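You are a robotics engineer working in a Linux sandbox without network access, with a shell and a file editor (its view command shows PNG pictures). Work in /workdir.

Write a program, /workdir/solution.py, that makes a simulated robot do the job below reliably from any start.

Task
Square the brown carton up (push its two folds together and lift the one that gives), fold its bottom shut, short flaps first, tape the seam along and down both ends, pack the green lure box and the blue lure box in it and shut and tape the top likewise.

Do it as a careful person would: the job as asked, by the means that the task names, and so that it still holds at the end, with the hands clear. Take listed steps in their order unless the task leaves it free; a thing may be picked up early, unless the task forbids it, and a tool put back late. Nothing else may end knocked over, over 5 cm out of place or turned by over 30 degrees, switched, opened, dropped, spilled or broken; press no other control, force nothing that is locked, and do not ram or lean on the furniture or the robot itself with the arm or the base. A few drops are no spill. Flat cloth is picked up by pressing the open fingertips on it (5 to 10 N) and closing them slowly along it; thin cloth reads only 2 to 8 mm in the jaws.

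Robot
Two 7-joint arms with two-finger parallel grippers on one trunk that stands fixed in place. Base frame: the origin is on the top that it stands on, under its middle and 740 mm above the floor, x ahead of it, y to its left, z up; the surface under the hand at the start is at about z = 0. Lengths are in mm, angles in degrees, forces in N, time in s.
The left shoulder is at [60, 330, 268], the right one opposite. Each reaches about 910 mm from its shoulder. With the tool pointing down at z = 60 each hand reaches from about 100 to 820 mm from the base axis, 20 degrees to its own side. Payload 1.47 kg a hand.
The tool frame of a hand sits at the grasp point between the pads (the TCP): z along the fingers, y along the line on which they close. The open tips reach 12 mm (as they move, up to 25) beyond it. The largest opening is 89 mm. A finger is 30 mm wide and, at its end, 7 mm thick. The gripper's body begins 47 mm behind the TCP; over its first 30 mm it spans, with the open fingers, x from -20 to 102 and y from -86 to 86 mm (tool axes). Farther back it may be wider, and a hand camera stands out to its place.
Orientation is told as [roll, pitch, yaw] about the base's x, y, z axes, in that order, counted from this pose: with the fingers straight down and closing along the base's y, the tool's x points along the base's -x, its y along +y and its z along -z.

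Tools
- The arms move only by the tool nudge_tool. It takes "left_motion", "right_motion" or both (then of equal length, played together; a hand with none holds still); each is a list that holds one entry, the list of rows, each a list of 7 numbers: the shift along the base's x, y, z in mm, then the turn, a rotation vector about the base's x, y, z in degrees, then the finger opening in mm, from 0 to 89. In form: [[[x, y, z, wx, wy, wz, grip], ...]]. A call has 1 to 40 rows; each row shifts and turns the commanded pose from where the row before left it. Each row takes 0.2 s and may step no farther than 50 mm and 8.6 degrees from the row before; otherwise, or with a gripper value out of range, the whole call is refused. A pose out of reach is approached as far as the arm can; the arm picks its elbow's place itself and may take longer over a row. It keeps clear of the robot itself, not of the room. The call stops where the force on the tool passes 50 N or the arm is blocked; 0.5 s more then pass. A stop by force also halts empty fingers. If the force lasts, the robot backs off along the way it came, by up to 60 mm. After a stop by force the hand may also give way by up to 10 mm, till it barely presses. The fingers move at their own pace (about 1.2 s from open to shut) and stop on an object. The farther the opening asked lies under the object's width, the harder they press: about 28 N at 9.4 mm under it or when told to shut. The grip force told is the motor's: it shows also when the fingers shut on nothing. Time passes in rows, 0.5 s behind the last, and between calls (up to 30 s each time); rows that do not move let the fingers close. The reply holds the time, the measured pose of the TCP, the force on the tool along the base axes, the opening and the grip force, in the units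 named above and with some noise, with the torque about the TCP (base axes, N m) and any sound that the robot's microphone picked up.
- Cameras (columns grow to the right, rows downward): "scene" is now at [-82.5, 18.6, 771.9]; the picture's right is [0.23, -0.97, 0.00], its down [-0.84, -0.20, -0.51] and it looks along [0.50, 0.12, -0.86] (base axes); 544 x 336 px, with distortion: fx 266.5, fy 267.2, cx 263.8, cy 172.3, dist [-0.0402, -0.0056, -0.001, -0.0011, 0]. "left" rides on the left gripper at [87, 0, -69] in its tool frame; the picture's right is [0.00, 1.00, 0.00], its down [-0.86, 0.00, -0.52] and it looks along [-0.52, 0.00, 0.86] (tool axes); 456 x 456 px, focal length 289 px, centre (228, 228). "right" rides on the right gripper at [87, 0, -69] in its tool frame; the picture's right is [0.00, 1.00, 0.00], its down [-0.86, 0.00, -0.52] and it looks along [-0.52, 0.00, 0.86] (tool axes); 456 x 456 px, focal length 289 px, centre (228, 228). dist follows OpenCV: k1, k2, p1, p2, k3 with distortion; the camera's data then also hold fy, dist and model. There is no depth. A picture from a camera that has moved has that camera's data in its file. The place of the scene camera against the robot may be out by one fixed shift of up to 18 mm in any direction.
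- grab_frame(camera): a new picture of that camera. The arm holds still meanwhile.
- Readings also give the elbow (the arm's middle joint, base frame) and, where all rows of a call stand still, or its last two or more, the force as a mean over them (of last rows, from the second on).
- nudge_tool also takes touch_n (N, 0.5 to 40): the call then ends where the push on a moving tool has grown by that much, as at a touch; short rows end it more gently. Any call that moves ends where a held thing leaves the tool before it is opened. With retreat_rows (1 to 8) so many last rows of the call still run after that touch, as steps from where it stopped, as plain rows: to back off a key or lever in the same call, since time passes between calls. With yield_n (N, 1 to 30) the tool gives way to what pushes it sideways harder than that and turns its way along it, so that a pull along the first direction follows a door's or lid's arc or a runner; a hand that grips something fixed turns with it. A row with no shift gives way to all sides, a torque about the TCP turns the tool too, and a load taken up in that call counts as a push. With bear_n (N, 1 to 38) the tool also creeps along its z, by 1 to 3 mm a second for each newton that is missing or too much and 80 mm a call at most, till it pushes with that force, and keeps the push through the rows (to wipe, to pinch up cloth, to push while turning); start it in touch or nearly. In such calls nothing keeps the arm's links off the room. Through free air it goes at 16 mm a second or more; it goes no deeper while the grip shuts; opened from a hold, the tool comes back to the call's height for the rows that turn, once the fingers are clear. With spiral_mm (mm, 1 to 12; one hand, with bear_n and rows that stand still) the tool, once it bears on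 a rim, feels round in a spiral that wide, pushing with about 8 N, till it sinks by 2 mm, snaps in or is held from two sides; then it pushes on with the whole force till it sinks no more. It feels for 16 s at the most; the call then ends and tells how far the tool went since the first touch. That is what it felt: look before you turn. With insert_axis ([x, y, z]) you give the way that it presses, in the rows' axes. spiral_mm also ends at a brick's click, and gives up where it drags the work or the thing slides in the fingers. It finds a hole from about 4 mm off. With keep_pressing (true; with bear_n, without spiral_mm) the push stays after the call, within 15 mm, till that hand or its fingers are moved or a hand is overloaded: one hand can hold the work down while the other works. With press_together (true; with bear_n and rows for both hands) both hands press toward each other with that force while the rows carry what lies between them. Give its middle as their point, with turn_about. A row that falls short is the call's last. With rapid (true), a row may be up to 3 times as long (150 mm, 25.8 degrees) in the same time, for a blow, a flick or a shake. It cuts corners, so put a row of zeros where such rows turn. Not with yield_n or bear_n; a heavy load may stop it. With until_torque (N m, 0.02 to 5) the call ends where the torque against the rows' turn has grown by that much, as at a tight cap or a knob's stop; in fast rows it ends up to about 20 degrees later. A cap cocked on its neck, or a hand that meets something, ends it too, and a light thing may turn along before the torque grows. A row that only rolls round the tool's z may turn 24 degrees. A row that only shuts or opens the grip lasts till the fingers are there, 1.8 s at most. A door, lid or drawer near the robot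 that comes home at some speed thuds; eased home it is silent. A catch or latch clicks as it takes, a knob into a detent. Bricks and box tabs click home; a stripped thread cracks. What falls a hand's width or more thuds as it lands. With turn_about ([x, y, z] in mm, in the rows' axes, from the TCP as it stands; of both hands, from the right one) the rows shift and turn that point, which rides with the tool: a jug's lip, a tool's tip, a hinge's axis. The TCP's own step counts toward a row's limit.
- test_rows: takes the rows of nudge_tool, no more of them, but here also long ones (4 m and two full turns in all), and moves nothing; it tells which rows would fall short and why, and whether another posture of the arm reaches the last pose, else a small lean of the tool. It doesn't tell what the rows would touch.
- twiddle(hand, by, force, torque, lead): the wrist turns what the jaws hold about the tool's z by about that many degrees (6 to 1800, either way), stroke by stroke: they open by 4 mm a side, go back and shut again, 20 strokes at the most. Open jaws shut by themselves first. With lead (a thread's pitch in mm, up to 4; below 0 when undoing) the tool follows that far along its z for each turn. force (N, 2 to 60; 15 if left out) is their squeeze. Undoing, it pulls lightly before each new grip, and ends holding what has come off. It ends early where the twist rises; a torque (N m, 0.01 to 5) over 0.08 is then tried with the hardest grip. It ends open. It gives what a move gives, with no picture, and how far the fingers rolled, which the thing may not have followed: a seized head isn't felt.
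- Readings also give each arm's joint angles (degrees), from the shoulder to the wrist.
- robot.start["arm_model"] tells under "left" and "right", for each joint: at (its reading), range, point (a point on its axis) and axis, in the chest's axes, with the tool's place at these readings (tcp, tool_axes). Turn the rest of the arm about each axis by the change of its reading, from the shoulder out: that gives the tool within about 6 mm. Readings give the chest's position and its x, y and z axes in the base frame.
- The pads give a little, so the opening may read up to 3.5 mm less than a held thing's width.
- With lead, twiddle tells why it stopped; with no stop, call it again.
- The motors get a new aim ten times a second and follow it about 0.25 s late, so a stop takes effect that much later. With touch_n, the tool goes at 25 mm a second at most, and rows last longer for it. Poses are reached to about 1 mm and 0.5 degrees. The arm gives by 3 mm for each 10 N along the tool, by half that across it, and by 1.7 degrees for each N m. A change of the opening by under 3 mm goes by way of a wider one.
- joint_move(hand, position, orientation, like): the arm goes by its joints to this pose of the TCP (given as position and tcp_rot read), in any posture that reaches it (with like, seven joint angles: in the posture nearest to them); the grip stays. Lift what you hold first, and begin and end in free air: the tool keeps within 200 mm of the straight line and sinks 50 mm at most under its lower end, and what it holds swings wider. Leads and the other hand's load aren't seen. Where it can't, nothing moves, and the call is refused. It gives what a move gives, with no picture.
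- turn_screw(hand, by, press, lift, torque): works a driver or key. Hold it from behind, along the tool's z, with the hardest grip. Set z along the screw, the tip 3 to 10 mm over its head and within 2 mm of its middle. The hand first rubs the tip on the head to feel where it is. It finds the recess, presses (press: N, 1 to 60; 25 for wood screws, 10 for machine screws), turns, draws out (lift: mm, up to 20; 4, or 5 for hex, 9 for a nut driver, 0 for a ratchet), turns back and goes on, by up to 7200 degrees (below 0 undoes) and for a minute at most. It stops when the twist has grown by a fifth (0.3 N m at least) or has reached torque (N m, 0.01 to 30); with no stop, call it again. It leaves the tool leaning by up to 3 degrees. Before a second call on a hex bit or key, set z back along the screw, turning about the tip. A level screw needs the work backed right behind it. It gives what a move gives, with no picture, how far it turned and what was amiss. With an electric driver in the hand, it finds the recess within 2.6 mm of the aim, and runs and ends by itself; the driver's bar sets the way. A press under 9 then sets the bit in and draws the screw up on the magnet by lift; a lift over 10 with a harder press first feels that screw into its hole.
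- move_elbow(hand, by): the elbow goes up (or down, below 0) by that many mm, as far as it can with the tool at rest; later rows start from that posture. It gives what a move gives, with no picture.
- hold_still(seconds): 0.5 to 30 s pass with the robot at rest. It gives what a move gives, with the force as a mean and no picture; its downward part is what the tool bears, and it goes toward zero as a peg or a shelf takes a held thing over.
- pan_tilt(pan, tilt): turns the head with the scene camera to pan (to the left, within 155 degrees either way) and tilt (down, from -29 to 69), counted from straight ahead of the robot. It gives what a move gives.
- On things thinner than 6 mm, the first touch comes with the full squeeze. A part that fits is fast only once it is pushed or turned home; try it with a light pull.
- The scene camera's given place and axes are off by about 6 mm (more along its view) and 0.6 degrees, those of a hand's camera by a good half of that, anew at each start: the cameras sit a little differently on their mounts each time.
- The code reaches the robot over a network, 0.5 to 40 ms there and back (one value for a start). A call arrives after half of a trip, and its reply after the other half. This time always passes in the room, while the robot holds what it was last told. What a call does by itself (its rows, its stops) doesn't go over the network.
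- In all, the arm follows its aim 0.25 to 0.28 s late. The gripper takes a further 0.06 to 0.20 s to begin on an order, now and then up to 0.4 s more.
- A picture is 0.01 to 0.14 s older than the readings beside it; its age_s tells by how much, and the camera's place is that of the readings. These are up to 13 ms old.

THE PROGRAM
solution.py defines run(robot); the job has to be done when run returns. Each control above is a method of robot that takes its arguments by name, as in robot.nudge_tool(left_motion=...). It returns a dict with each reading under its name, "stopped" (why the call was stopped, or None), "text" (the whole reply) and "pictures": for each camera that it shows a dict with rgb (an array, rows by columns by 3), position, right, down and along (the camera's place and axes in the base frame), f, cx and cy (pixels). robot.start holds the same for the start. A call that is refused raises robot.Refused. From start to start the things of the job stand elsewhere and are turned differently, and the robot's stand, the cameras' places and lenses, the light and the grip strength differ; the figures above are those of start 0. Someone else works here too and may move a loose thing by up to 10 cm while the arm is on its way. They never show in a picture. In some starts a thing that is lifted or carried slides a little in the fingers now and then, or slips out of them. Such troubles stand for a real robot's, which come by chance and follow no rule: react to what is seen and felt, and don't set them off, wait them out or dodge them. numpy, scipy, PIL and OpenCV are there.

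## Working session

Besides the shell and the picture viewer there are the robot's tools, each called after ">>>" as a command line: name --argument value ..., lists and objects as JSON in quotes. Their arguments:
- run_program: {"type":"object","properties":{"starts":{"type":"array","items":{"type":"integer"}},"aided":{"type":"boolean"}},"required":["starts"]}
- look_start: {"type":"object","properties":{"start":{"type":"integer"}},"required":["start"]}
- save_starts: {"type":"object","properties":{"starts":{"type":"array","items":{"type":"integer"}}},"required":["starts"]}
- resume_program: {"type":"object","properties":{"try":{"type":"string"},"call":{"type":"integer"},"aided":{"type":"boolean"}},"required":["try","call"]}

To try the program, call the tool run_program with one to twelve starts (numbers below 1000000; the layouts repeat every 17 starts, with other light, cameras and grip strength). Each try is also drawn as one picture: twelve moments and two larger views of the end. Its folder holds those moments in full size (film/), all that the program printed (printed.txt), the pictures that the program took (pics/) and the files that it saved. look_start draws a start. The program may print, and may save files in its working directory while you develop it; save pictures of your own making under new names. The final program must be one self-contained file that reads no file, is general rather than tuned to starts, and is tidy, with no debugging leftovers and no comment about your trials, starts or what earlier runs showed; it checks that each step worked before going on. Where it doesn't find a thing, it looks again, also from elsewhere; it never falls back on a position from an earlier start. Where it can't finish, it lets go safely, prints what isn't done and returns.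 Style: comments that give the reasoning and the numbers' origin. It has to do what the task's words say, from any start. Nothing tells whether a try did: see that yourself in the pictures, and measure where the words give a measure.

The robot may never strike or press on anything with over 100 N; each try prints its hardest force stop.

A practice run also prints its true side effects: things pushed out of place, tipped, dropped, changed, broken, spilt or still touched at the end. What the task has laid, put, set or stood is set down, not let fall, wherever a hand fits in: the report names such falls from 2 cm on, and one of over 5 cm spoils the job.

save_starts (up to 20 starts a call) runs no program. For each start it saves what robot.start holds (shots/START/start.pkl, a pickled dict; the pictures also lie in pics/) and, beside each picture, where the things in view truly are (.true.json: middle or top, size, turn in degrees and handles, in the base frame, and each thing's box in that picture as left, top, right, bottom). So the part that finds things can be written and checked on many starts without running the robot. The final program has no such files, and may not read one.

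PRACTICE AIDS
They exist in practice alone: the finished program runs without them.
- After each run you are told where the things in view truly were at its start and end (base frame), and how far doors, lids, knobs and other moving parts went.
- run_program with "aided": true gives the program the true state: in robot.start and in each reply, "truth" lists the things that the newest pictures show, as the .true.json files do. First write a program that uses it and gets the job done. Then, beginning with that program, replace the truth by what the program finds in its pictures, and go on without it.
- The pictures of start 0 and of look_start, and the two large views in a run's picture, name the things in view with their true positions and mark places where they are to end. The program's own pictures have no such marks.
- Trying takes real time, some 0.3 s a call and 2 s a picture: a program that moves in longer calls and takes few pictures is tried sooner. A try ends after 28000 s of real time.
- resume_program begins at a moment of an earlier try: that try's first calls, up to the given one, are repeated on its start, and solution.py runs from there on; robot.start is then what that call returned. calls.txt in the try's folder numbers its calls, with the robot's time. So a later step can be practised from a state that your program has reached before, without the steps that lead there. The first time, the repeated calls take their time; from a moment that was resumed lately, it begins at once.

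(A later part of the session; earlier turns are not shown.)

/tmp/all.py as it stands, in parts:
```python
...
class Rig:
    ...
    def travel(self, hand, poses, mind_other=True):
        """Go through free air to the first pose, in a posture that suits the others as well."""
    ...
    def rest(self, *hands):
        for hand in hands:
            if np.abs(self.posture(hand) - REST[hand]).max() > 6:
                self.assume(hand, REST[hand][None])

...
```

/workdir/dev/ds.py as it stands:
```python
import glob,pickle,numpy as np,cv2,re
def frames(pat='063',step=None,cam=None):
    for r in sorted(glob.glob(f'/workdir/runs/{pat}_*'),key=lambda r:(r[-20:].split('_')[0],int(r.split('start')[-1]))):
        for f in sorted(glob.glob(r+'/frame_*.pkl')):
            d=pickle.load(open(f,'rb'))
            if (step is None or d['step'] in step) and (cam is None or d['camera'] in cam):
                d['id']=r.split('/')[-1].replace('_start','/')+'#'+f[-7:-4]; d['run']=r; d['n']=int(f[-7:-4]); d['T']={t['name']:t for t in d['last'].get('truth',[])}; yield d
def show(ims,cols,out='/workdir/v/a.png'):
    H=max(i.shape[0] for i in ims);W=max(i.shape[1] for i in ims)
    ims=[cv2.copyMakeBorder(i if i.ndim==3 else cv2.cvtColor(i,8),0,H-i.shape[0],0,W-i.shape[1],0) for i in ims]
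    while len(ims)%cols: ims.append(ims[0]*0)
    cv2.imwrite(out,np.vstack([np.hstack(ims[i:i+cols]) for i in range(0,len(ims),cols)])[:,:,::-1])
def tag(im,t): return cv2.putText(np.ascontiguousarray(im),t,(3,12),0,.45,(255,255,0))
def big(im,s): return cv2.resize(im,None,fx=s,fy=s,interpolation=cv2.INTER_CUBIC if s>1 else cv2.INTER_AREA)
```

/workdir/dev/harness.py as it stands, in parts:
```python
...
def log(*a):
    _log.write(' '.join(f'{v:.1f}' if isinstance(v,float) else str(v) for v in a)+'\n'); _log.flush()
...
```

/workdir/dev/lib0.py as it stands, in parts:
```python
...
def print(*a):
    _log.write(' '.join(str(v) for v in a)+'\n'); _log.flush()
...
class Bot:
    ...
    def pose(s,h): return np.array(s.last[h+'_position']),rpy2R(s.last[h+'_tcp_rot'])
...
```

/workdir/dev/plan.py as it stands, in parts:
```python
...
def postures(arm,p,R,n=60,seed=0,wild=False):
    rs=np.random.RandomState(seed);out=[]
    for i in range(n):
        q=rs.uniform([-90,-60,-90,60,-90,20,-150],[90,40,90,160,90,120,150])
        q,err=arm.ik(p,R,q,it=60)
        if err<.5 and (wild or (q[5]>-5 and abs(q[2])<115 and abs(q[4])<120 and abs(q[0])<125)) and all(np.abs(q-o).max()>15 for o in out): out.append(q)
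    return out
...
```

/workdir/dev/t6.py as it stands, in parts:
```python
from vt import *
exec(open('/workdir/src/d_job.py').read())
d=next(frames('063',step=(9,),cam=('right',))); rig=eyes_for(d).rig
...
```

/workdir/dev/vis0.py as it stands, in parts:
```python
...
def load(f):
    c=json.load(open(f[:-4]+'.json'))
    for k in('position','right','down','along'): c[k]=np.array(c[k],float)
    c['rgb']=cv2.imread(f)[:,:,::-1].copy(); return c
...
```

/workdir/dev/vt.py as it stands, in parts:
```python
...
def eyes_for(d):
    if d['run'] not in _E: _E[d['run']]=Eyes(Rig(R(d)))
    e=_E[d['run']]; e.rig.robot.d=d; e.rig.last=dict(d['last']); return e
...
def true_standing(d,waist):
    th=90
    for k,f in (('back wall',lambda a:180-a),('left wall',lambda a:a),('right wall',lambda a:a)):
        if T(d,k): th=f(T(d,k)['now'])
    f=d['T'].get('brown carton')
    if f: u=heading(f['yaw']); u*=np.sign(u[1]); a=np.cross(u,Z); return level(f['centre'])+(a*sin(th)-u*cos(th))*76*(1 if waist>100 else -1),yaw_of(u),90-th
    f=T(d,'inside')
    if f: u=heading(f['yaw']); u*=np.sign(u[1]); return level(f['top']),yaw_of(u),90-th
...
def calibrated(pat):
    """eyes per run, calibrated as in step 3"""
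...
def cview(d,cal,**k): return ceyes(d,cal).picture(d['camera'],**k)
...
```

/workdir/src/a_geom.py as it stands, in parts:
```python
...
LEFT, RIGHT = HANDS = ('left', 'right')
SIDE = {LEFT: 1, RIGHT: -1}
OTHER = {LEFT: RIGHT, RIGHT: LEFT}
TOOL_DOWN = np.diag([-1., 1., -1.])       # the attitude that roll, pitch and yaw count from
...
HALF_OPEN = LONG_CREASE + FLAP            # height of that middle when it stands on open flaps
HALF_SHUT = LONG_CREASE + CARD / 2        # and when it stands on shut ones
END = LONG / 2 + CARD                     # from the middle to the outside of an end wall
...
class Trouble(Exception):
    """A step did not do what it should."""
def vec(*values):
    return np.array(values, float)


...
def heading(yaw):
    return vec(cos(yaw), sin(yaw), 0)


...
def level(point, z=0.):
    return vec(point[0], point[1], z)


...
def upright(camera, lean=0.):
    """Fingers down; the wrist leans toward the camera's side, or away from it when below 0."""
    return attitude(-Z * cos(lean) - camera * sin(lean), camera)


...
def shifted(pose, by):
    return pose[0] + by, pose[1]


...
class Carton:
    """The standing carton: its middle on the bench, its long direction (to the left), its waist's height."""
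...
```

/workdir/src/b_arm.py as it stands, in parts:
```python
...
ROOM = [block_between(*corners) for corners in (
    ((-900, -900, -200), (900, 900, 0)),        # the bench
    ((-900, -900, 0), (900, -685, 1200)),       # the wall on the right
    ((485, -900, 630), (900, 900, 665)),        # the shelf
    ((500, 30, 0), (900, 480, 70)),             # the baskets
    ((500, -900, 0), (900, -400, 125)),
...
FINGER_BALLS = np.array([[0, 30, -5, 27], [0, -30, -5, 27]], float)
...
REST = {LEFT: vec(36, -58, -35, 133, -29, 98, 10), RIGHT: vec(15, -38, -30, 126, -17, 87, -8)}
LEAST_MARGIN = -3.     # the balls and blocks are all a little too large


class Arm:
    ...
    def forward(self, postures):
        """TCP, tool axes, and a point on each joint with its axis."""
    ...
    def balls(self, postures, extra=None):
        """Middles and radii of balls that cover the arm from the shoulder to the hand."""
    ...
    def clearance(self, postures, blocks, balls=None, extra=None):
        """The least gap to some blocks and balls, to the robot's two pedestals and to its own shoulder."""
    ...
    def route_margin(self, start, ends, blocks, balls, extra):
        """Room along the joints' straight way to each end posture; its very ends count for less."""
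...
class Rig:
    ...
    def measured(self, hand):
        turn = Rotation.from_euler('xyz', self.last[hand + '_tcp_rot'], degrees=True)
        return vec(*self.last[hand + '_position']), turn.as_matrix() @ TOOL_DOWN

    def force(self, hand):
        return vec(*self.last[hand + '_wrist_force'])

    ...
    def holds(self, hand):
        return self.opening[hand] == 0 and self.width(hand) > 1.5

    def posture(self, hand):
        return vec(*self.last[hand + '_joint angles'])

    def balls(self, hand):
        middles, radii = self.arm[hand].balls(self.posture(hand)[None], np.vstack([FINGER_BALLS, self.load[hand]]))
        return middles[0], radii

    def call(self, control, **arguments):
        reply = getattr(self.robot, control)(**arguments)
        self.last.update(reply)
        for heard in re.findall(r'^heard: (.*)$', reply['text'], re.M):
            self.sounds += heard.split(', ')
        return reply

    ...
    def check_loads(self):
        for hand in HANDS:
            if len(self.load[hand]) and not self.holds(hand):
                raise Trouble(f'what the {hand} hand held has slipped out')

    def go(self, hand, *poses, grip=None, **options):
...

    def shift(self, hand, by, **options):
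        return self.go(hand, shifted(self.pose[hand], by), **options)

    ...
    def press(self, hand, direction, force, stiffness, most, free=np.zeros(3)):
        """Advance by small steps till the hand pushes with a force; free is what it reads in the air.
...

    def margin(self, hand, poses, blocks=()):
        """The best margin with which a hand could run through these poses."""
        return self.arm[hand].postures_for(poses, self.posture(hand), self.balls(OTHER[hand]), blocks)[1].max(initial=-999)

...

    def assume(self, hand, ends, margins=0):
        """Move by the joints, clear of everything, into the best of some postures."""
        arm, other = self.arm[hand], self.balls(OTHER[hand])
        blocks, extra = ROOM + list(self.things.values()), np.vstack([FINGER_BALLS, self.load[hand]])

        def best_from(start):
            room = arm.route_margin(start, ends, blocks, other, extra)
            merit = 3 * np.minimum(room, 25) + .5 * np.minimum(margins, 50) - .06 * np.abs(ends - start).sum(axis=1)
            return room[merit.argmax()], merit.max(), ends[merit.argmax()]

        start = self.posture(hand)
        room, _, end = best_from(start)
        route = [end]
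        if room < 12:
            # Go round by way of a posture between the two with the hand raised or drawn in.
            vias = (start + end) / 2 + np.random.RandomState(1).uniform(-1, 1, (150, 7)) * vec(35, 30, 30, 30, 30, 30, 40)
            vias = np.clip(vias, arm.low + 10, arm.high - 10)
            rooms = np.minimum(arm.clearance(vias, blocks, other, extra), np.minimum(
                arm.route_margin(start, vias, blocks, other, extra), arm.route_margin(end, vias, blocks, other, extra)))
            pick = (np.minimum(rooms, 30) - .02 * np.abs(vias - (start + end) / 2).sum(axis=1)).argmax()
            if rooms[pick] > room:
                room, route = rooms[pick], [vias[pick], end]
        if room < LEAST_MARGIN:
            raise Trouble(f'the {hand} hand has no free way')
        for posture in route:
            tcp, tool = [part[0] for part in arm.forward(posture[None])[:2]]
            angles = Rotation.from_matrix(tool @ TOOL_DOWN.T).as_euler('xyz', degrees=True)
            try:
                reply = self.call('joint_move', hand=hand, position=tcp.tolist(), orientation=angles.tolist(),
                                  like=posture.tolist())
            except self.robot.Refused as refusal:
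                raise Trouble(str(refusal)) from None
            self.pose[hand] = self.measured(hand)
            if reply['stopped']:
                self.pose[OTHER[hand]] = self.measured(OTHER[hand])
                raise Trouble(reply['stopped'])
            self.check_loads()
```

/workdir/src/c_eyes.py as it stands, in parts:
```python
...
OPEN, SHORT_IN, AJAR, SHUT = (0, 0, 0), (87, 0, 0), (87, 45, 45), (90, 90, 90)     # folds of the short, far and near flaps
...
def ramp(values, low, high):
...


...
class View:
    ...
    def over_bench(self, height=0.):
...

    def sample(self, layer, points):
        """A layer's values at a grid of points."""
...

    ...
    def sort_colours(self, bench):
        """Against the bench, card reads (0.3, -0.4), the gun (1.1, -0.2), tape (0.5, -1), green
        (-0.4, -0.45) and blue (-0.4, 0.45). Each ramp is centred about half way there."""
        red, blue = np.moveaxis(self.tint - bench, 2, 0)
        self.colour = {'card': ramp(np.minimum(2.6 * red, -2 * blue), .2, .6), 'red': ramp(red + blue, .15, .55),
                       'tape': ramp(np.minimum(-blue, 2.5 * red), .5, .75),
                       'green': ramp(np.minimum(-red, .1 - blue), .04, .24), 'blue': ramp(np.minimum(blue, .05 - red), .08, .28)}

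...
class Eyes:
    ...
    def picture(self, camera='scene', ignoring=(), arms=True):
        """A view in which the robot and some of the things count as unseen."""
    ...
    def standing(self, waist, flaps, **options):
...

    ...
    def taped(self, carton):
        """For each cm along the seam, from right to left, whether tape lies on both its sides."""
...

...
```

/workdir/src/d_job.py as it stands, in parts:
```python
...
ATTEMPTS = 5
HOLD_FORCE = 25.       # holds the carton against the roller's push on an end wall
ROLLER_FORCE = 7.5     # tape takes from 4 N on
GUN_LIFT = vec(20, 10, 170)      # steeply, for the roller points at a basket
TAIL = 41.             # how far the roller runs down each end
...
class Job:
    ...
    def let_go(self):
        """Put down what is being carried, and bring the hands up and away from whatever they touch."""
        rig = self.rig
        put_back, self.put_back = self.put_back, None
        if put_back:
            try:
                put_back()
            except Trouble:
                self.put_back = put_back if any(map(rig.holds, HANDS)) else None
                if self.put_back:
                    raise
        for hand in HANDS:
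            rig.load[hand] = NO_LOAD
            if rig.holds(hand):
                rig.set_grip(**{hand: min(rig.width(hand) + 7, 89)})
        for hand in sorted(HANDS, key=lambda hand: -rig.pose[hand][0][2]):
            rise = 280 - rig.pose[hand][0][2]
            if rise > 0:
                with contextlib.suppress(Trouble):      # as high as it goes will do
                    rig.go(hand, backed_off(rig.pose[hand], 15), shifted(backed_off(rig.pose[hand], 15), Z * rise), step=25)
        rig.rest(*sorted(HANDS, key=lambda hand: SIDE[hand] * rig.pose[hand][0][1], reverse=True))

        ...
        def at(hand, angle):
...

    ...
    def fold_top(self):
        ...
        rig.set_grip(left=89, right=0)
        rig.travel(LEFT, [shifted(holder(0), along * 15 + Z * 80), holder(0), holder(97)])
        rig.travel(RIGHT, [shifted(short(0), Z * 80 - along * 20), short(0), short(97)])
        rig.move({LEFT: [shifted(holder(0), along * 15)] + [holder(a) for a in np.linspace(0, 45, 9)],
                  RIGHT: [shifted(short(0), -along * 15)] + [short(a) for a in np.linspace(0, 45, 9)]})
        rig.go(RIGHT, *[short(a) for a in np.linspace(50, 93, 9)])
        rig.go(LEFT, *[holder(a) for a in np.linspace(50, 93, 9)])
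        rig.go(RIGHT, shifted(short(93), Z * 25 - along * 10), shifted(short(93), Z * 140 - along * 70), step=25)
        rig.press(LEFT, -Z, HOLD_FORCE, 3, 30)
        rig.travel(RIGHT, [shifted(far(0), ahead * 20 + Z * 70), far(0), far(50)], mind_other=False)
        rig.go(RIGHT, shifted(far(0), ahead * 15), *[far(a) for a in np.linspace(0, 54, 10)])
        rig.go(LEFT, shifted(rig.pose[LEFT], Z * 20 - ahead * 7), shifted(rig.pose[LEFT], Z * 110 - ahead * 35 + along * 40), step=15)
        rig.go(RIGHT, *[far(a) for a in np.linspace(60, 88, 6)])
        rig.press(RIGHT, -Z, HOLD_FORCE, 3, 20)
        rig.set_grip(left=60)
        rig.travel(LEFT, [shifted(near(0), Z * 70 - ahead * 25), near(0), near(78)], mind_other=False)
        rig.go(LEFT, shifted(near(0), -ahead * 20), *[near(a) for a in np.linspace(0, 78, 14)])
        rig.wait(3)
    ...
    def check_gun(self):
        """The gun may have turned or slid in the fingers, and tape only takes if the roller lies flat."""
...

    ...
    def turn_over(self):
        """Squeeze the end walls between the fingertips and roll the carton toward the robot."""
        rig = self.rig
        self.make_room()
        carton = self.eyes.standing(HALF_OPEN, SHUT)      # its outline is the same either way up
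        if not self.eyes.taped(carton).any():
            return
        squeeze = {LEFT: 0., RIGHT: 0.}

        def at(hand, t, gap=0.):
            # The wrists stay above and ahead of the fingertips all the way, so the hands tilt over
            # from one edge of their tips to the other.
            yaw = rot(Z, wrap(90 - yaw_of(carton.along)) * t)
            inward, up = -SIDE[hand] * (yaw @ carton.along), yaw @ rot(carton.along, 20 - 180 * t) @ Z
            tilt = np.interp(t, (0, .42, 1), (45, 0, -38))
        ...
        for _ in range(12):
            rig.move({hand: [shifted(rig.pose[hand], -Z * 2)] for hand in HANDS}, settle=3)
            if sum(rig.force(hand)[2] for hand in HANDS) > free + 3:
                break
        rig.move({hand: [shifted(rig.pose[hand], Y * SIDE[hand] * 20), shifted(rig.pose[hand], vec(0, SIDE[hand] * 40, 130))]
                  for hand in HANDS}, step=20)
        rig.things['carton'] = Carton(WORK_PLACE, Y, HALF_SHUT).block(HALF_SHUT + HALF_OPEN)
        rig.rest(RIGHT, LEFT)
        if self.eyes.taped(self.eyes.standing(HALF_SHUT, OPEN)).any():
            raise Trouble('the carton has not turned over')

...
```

View /workdir/v/a.png

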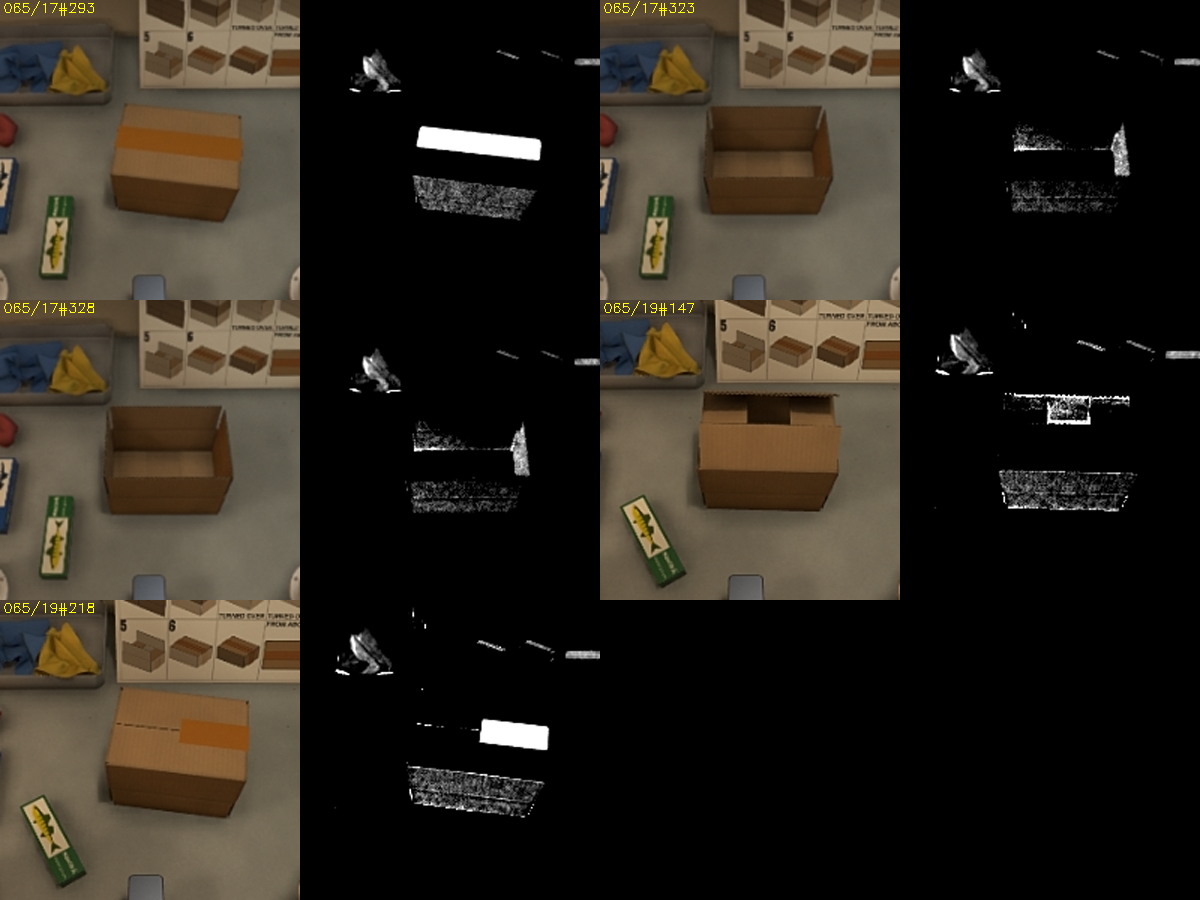

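```bash
cd /workdir/dev; cat > t8.py <<'E'
from vt import *
cal=calibrated('063')
rows={}
for d in list(frames('063',cam=['scene']))+list(frames('065',cam=['scene'])):
    f=d['T'].get('brown carton')
    if not f or f.get('tilt',0)<80: continue
    if d['run'] in cal: v=cview(d,cal)
    else:
        if 'cal' not in d: continue
        e=eyes_for(d); e.correction,e.bench=d['cal']; v=e.picture()
    waist=HALF_OPEN if f['centre'][2]>100 else HALF_SHUT
    m,yaw,sk=true_standing(d,waist); c=Carton(m,heading(yaw),waist)
    pts=np.array([[c.at(a,l,c.top) for l in range(-100,101,10)] for a in(-8,8)])
    if v.sample(v.seen,pts).min()<.9: continue
    bench=eyes_for(d).bench['scene']
    bl=np.median(v.light[v.over_bench()&(v.seen>0)&(np.abs(v.tint-bench).sum(2)<.12)])
    t=v.sample(v.colour['tape'],pts); R_=v.sample(v.light+v.tint[...,0]*2/3-v.tint[...,1]/3,pts)-bl; B=v.sample(np.ascontiguousarray(v.tint[...,1]),pts)-bench[1]
    if (t>.5).any(): print(d['id'],d['step'],int((t.min(0)>.5).sum()),int((t>.5).sum()),'R',np.percentile(R_[t>.5],[0,50,100]).round(2).tolist(),'B',np.percentile(B[t>.5],[0,50,100]).round(2).tolist())
E
python3 t8.py | sed 's/\(\.[0-9][0-9]\)[0-9]*/\1/g' | awk '{k=$1; sub(/#.*/,"",k); k=k" "($3>15); if(n[k]++<3) print}' | head -70
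```

```text
063/11#129 9 0 1 R [-0.42, -0.42, -0.42] B [-0.6, -0.6, -0.6]
063/12#087 7 0 1 R [-0.5, -0.5, -0.5] B [-0.64, -0.64, -0.64]
063/12#096 8 0 1 R [-0.72, -0.72, -0.72] B [-0.66, -0.66, -0.66]
063/12#197 10 21 42 R [0.32, 0.34, 0.35] B [-1.08, -0.99, -0.93]
063/12#220 10 0 1 R [-0.81, -0.81, -0.81] B [-0.76, -0.76, -0.76]
063/0#107 6 1 6 R [-0.61, -0.49, -0.36] B [-0.83, -0.72, -0.63]
063/0#121 6 1 9 R [-0.53, -0.38, -0.34] B [-0.85, -0.67, -0.63]
063/0#122 7 4 16 R [-0.54, -0.39, -0.32] B [-0.76, -0.66, -0.63]
063/0#233 10 21 42 R [0.39, 0.4, 0.42] B [-1.2, -1.11, -1.04]
063/1#079 6 0 2 R [-0.63, -0.62, -0.6] B [-0.7, -0.68, -0.65]
063/1#093 6 1 2 R [-0.48, -0.48, -0.47] B [-0.64, -0.63, -0.63]
063/1#103 8 1 2 R [-0.75, -0.72, -0.69] B [-0.85, -0.78, -0.71]
063/3#090 6 0 2 R [-0.4, -0.39, -0.39] B [-0.65, -0.64, -0.64]
063/3#105 7 0 1 R [-0.35, -0.35, -0.35] B [-0.63, -0.63, -0.63]
063/3#225 10 21 42 R [0.35, 0.35, 0.36] B [-1.05, -0.97, -0.92]
063/3#249 10 0 1 R [-0.96, -0.96, -0.96] B [-0.65, -0.65, -0.65]
063/4#087 7 0 1 R [-0.47, -0.47, -0.47] B [-0.63, -0.63, -0.63]
063/4#096 8 0 1 R [-0.72, -0.72, -0.72] B [-0.65, -0.65, -0.65]
063/4#201 10 21 42 R [0.33, 0.35, 0.36] B [-1.05, -1.0, -0.94]
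063/4#224 10 0 1 R [-0.79, -0.79, -0.79] B [-0.88, -0.88, -0.88]
063/5#086 6 0 1 R [-0.36, -0.36, -0.36] B [-0.65, -0.65, -0.65]
063/5#096 8 1 2 R [-0.66, -0.65, -0.64] B [-0.71, -0.68, -0.65]
063/5#201 10 21 42 R [0.36, 0.37, 0.38] B [-1.11, -0.98, -0.91]
063/5#308 14 0 1 R [-0.8, -0.8, -0.8] B [-0.7, -0.7, -0.7]
063/6#095 8 1 2 R [-0.71, -0.67, -0.63] B [-0.77, -0.76, -0.75]
063/6#209 10 21 42 R [0.29, 0.31, 0.32] B [-1.02, -0.96, -0.92]
063/6#316 14 0 2 R [-1.75, -1.66, -1.57] B [-1.08, -0.88, -0.68]
063/8#225 10 21 42 R [0.34, 0.35, 0.36] B [-0.99, -0.93, -0.89]
063/8#248 10 1 2 R [-0.82, -0.78, -0.75] B [-0.7, -0.68, -0.67]
063/8#332 14 0 2 R [-1.33, -1.32, -1.31] B [-1.07, -0.93, -0.8]
063/9#234 10 0 1 R [-0.84, -0.84, -0.84] B [-0.61, -0.61, -0.61]
065/17#121 3 1 3 R [-0.35, -0.29, -0.24] B [-0.7, -0.68, -0.65]
065/17#122 4 1 3 R [-0.35, -0.27, -0.23] B [-0.71, -0.67, -0.66]
065/17#123 4 1 3 R [-0.35, -0.28, -0.22] B [-0.68, -0.67, -0.63]
065/17#288 7 21 42 R [0.33, 0.34, 0.35] B [-1.03, -0.98, -0.91]
065/17#289 7 21 42 R [0.32, 0.34, 0.35] B [-1.06, -0.99, -0.93]
065/17#290 8 21 42 R [0.33, 0.34, 0.35] B [-1.04, -0.97, -0.92]
065/19#108 3 0 1 R [-0.42, -0.42, -0.42] B [-0.68, -0.68, -0.68]
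065/19#110 4 0 1 R [-0.42, -0.42, -0.42] B [-0.67, -0.67, -0.67]
065/19#111 4 1 3 R [-0.41, -0.38, -0.25] B [-0.67, -0.65, -0.64]
065/19#271 7 21 42 R [0.4, 0.41, 0.43] B [-1.07, -0.99, -0.94]
065/19#275 7 21 42 R [0.4, 0.41, 0.42] B [-1.1, -1.0, -0.96]
065/19#276 7 21 42 R [0.4, 0.41, 0.42] B [-1.08, -1.0, -0.94]
065/22#219 7 21 42 R [0.27, 0.28, 0.29] B [-1.0, -0.94, -0.9]
065/22#220 7 21 42 R [0.27, 0.28, 0.29] B [-0.99, -0.94, -0.89]
065/22#221 8 21 42 R [0.28, 0.28, 0.3] B [-0.98, -0.93, -0.89]
065/22#317 12 0 1 R [-1.47, -1.47, -1.47] B [-0.86, -0.86, -0.86]
065/22#318 12 0 1 R [-1.46, -1.46, -1.46] B [-1.0, -1.0, -1.0]
```

```bash
cd /workdir; python3 - <<'E'
import re
def sub(f,a,b,n=1):
    s=open(f).read(); assert s.count(a)>=1,(f,a); assert n==0 or s.count(a)==n,(a,s.count(a)); open(f,'w').write(s.replace(a,b))
B,C,D='src/b_arm.py','src/c_eyes.py','src/d_job.py'
s=open(B).read()
i=s.index("    def assume(self")
s=s[:i]+'''    def assume(self, hand, ends, margins=0):
        """Move by the joints, clear of everything, into the best of some postures."""
        arm, other = self.arm[hand], self.balls(OTHER[hand])
        blocks, extra = ROOM + list(self.things.values()), np.vstack([FINGER_BALLS, self.load[hand]])
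        chance = np.random.RandomState(1)
        for refusals in range(8):
            start = self.posture(hand)
            rooms = arm.route_margin(start, ends, blocks, other, extra)
            pick = (3 * np.minimum(rooms, 25) + .5 * np.minimum(margins, 50) - .06 * np.abs(ends - start).sum(axis=1)).argmax()
            end, room = ends[pick], -999 if refusals % 2 else rooms[pick]
            route = [end]
            if room < 12:
                # Go round by way of a posture between the two with the hand raised or drawn in.
                between = (start + end) / 2
                vias = between + chance.uniform(-1, 1, (150, 7)) * vec(35, 30, 30, 30, 30, 30, 40) * (1 + refusals / 6)
                vias = np.clip(vias, arm.low + 10, arm.high - 10)
                rooms = np.min([arm.clearance(vias, blocks, other, extra)] + [
                    arm.route_margin(posture, vias, blocks, other, extra) for posture in (start, end)], axis=0)
                pick = (np.minimum(rooms, 30) - .02 * np.abs(vias - between).sum(axis=1)).argmax()
                if rooms[pick] > room:
                    room, route = rooms[pick], [vias[pick], end]
            if room >= LEAST_MARGIN and all(self.joint_move(hand, posture) for posture in route):
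                return
        raise Trouble(f'the {hand} hand has no free way')

    def joint_move(self, hand, posture):
        """Tells whether the robot's own guard let the arm go."""
        tcp, tool = [part[0] for part in self.arm[hand].forward(posture[None])[:2]]
        angles = Rotation.from_matrix(tool @ TOOL_DOWN.T).as_euler('xyz', degrees=True)
        try:
            reply = self.call('joint_move', hand=hand, position=tcp.tolist(), orientation=angles.tolist(), like=posture.tolist())
        except self.robot.Refused:
            return False
        self.pose.update({each: self.measured(each) for each in (HANDS if reply['stopped'] else [hand])})
        if reply['stopped']:
            raise Trouble(reply['stopped'])
        self.check_loads()
        return True
'''
open(B,'w').write(s)
sub(B,'''    def margin(self, hand, poses, blocks=()):''','''    def hold_down(self, hand, most):
        """Bear on the carton. The arm yields sideways as it does, at 2 N a mm; that push is taken out
        again, for it would use up the carton's friction on the bench."""
        self.press(hand, -Z, HOLD_FORCE, 3, most)
        self.shift(hand, level(self.force(hand)) / 2, settle=2)

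    def margin(self, hand, poses, blocks=()):''')
sub(B,'''LEAST_MARGIN = -3.     # the balls and blocks are all a little too large
''','''LEAST_MARGIN = -3.     # the balls and blocks are all a little too large
HOLD_FORCE = 25.       # at a friction of 0.3, enough to hold the carton against the tape gun's push
''')
sub(D,'''HOLD_FORCE = 25.       # holds the carton against the roller's push on an end wall
ROLLER_FORCE = 7.5     # tape takes from 4 N on
''','''TOP_FORCE, END_FORCE = 7.5, 6.2      # tape takes from 4 N on; on an end wall, over 6 lever the jaws open
''')
sub(D,"""        rig.press(LEFT, -Z, HOLD_FORCE, 3, 30)
        if abs(""","""        rig.hold_down(LEFT, 30)
        if abs(""")
sub(D,"""        rig.press(LEFT, -Z, HOLD_FORCE, 3, 30)
        self.check_gun()""","""        rig.hold_down(LEFT, 30)
        self.check_gun()""")
sub(D,'''        rig = self.rig
        rig.press(RIGHT, push, ROLLER_FORCE, stiffness, 30, free)
        for _ in range(count):
            rig.shift(RIGHT, by / count, step=6, settle=2)
            rig.press(RIGHT, push, ROLLER_FORCE, stiffness, 12, free)
''','''        rig, force = self.rig, TOP_FORCE if push[2] else END_FORCE
        try:
            rig.press(RIGHT, push, force, stiffness, 35, free)
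            for _ in range(count):
                rig.shift(RIGHT, by / count, step=6, settle=2)
                rig.press(RIGHT, push, force, stiffness, 12, free)
        except Trouble:
            if rig.holds(RIGHT):        # part the tape while the carton is still held
                rig.go(RIGHT, shifted(rig.pose[RIGHT], -push * 30), shifted(rig.pose[RIGHT], Z * 110 - level(push) * 80), step=20)
            raise
''')
sub(C,'''        red, blue = np.moveaxis(self.tint - bench, 2, 0)
''','''        red, blue = np.moveaxis(self.tint - bench, 2, 0)
        # Card in the shade has the tape's tint, but only tape is brighter in red than the bench is.
        glow = self.light + self.tint @ vec(2, -1) / 3 - np.median(self.light[np.hypot(red, blue) < .1].tolist() or 0)
''')
sub(C,"'tape': ramp(np.minimum(-blue, 2.5 * red), .5, .75),","'tape': ramp(np.minimum(-blue, 2.5 * red), .5, .75) * ramp(glow, -.1, .15),")
sub(D,"""        if not self.eyes.taped(carton).any():
            return""","""        if self.eyes.taped(carton).mean() < .5:
            return""")
sub(D,"if self.eyes.taped(self.eyes.standing(HALF_SHUT, OPEN)).any():","if self.eyes.taped(self.eyes.standing(HALF_SHUT, OPEN)).mean() > .5:")
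E
cd dev; python3 t8.py | awk '{print $3}' | sort -n | uniq -c; python3 t8.py | awk '$3>0 && $3<21'
```

```text
      5 10
     31 21
065/17#228 7 10 20 R [0.33, 0.34, 0.35] B [-1.01, -0.97, -0.92]
065/17#229 7 10 20 R [0.33, 0.34, 0.35] B [-1.0, -0.96, -0.92]
065/17#241 7 10 20 R [0.36, 0.37, 0.38] B [-1.0, -0.97, -0.93]
065/19#217 7 10 20 R [0.39, 0.4, 0.41] B [-1.01, -0.98, -0.94]
065/19#218 7 10 20 R [0.39, 0.4, 0.41] B [-1.03, -0.99, -0.96]
```

```bash
cd /workdir/dev; cat > h_tails.py <<'E'
def _look(job,hand,place,side,lean):
    axes=upright(side,lean)
    job.rig.travel(hand,[(place-axes@vec(87,0,-69),axes)]); job.rig.call('grab_frame',camera=hand); job.rig.rest(hand)
def after(job,i):
    try:
        if i==0 and LEAF:
            for y in(-250,-80): _look(job,RIGHT,vec(420,y,290),-X,22)
        if i in(7,12):
            c=job.eyes.standing(HALF_OPEN if i==7 else HALF_SHUT,SHUT)
            for h in HANDS: _look(job,h,c.at(0,SIDE[h]*(END+170),c.top+110),c.along*SIDE[h],15)
    except Trouble as t: log('look failed',t)
LEAF=True
E
./b 0 99 0 h_tails.py
```

```text
ok
```

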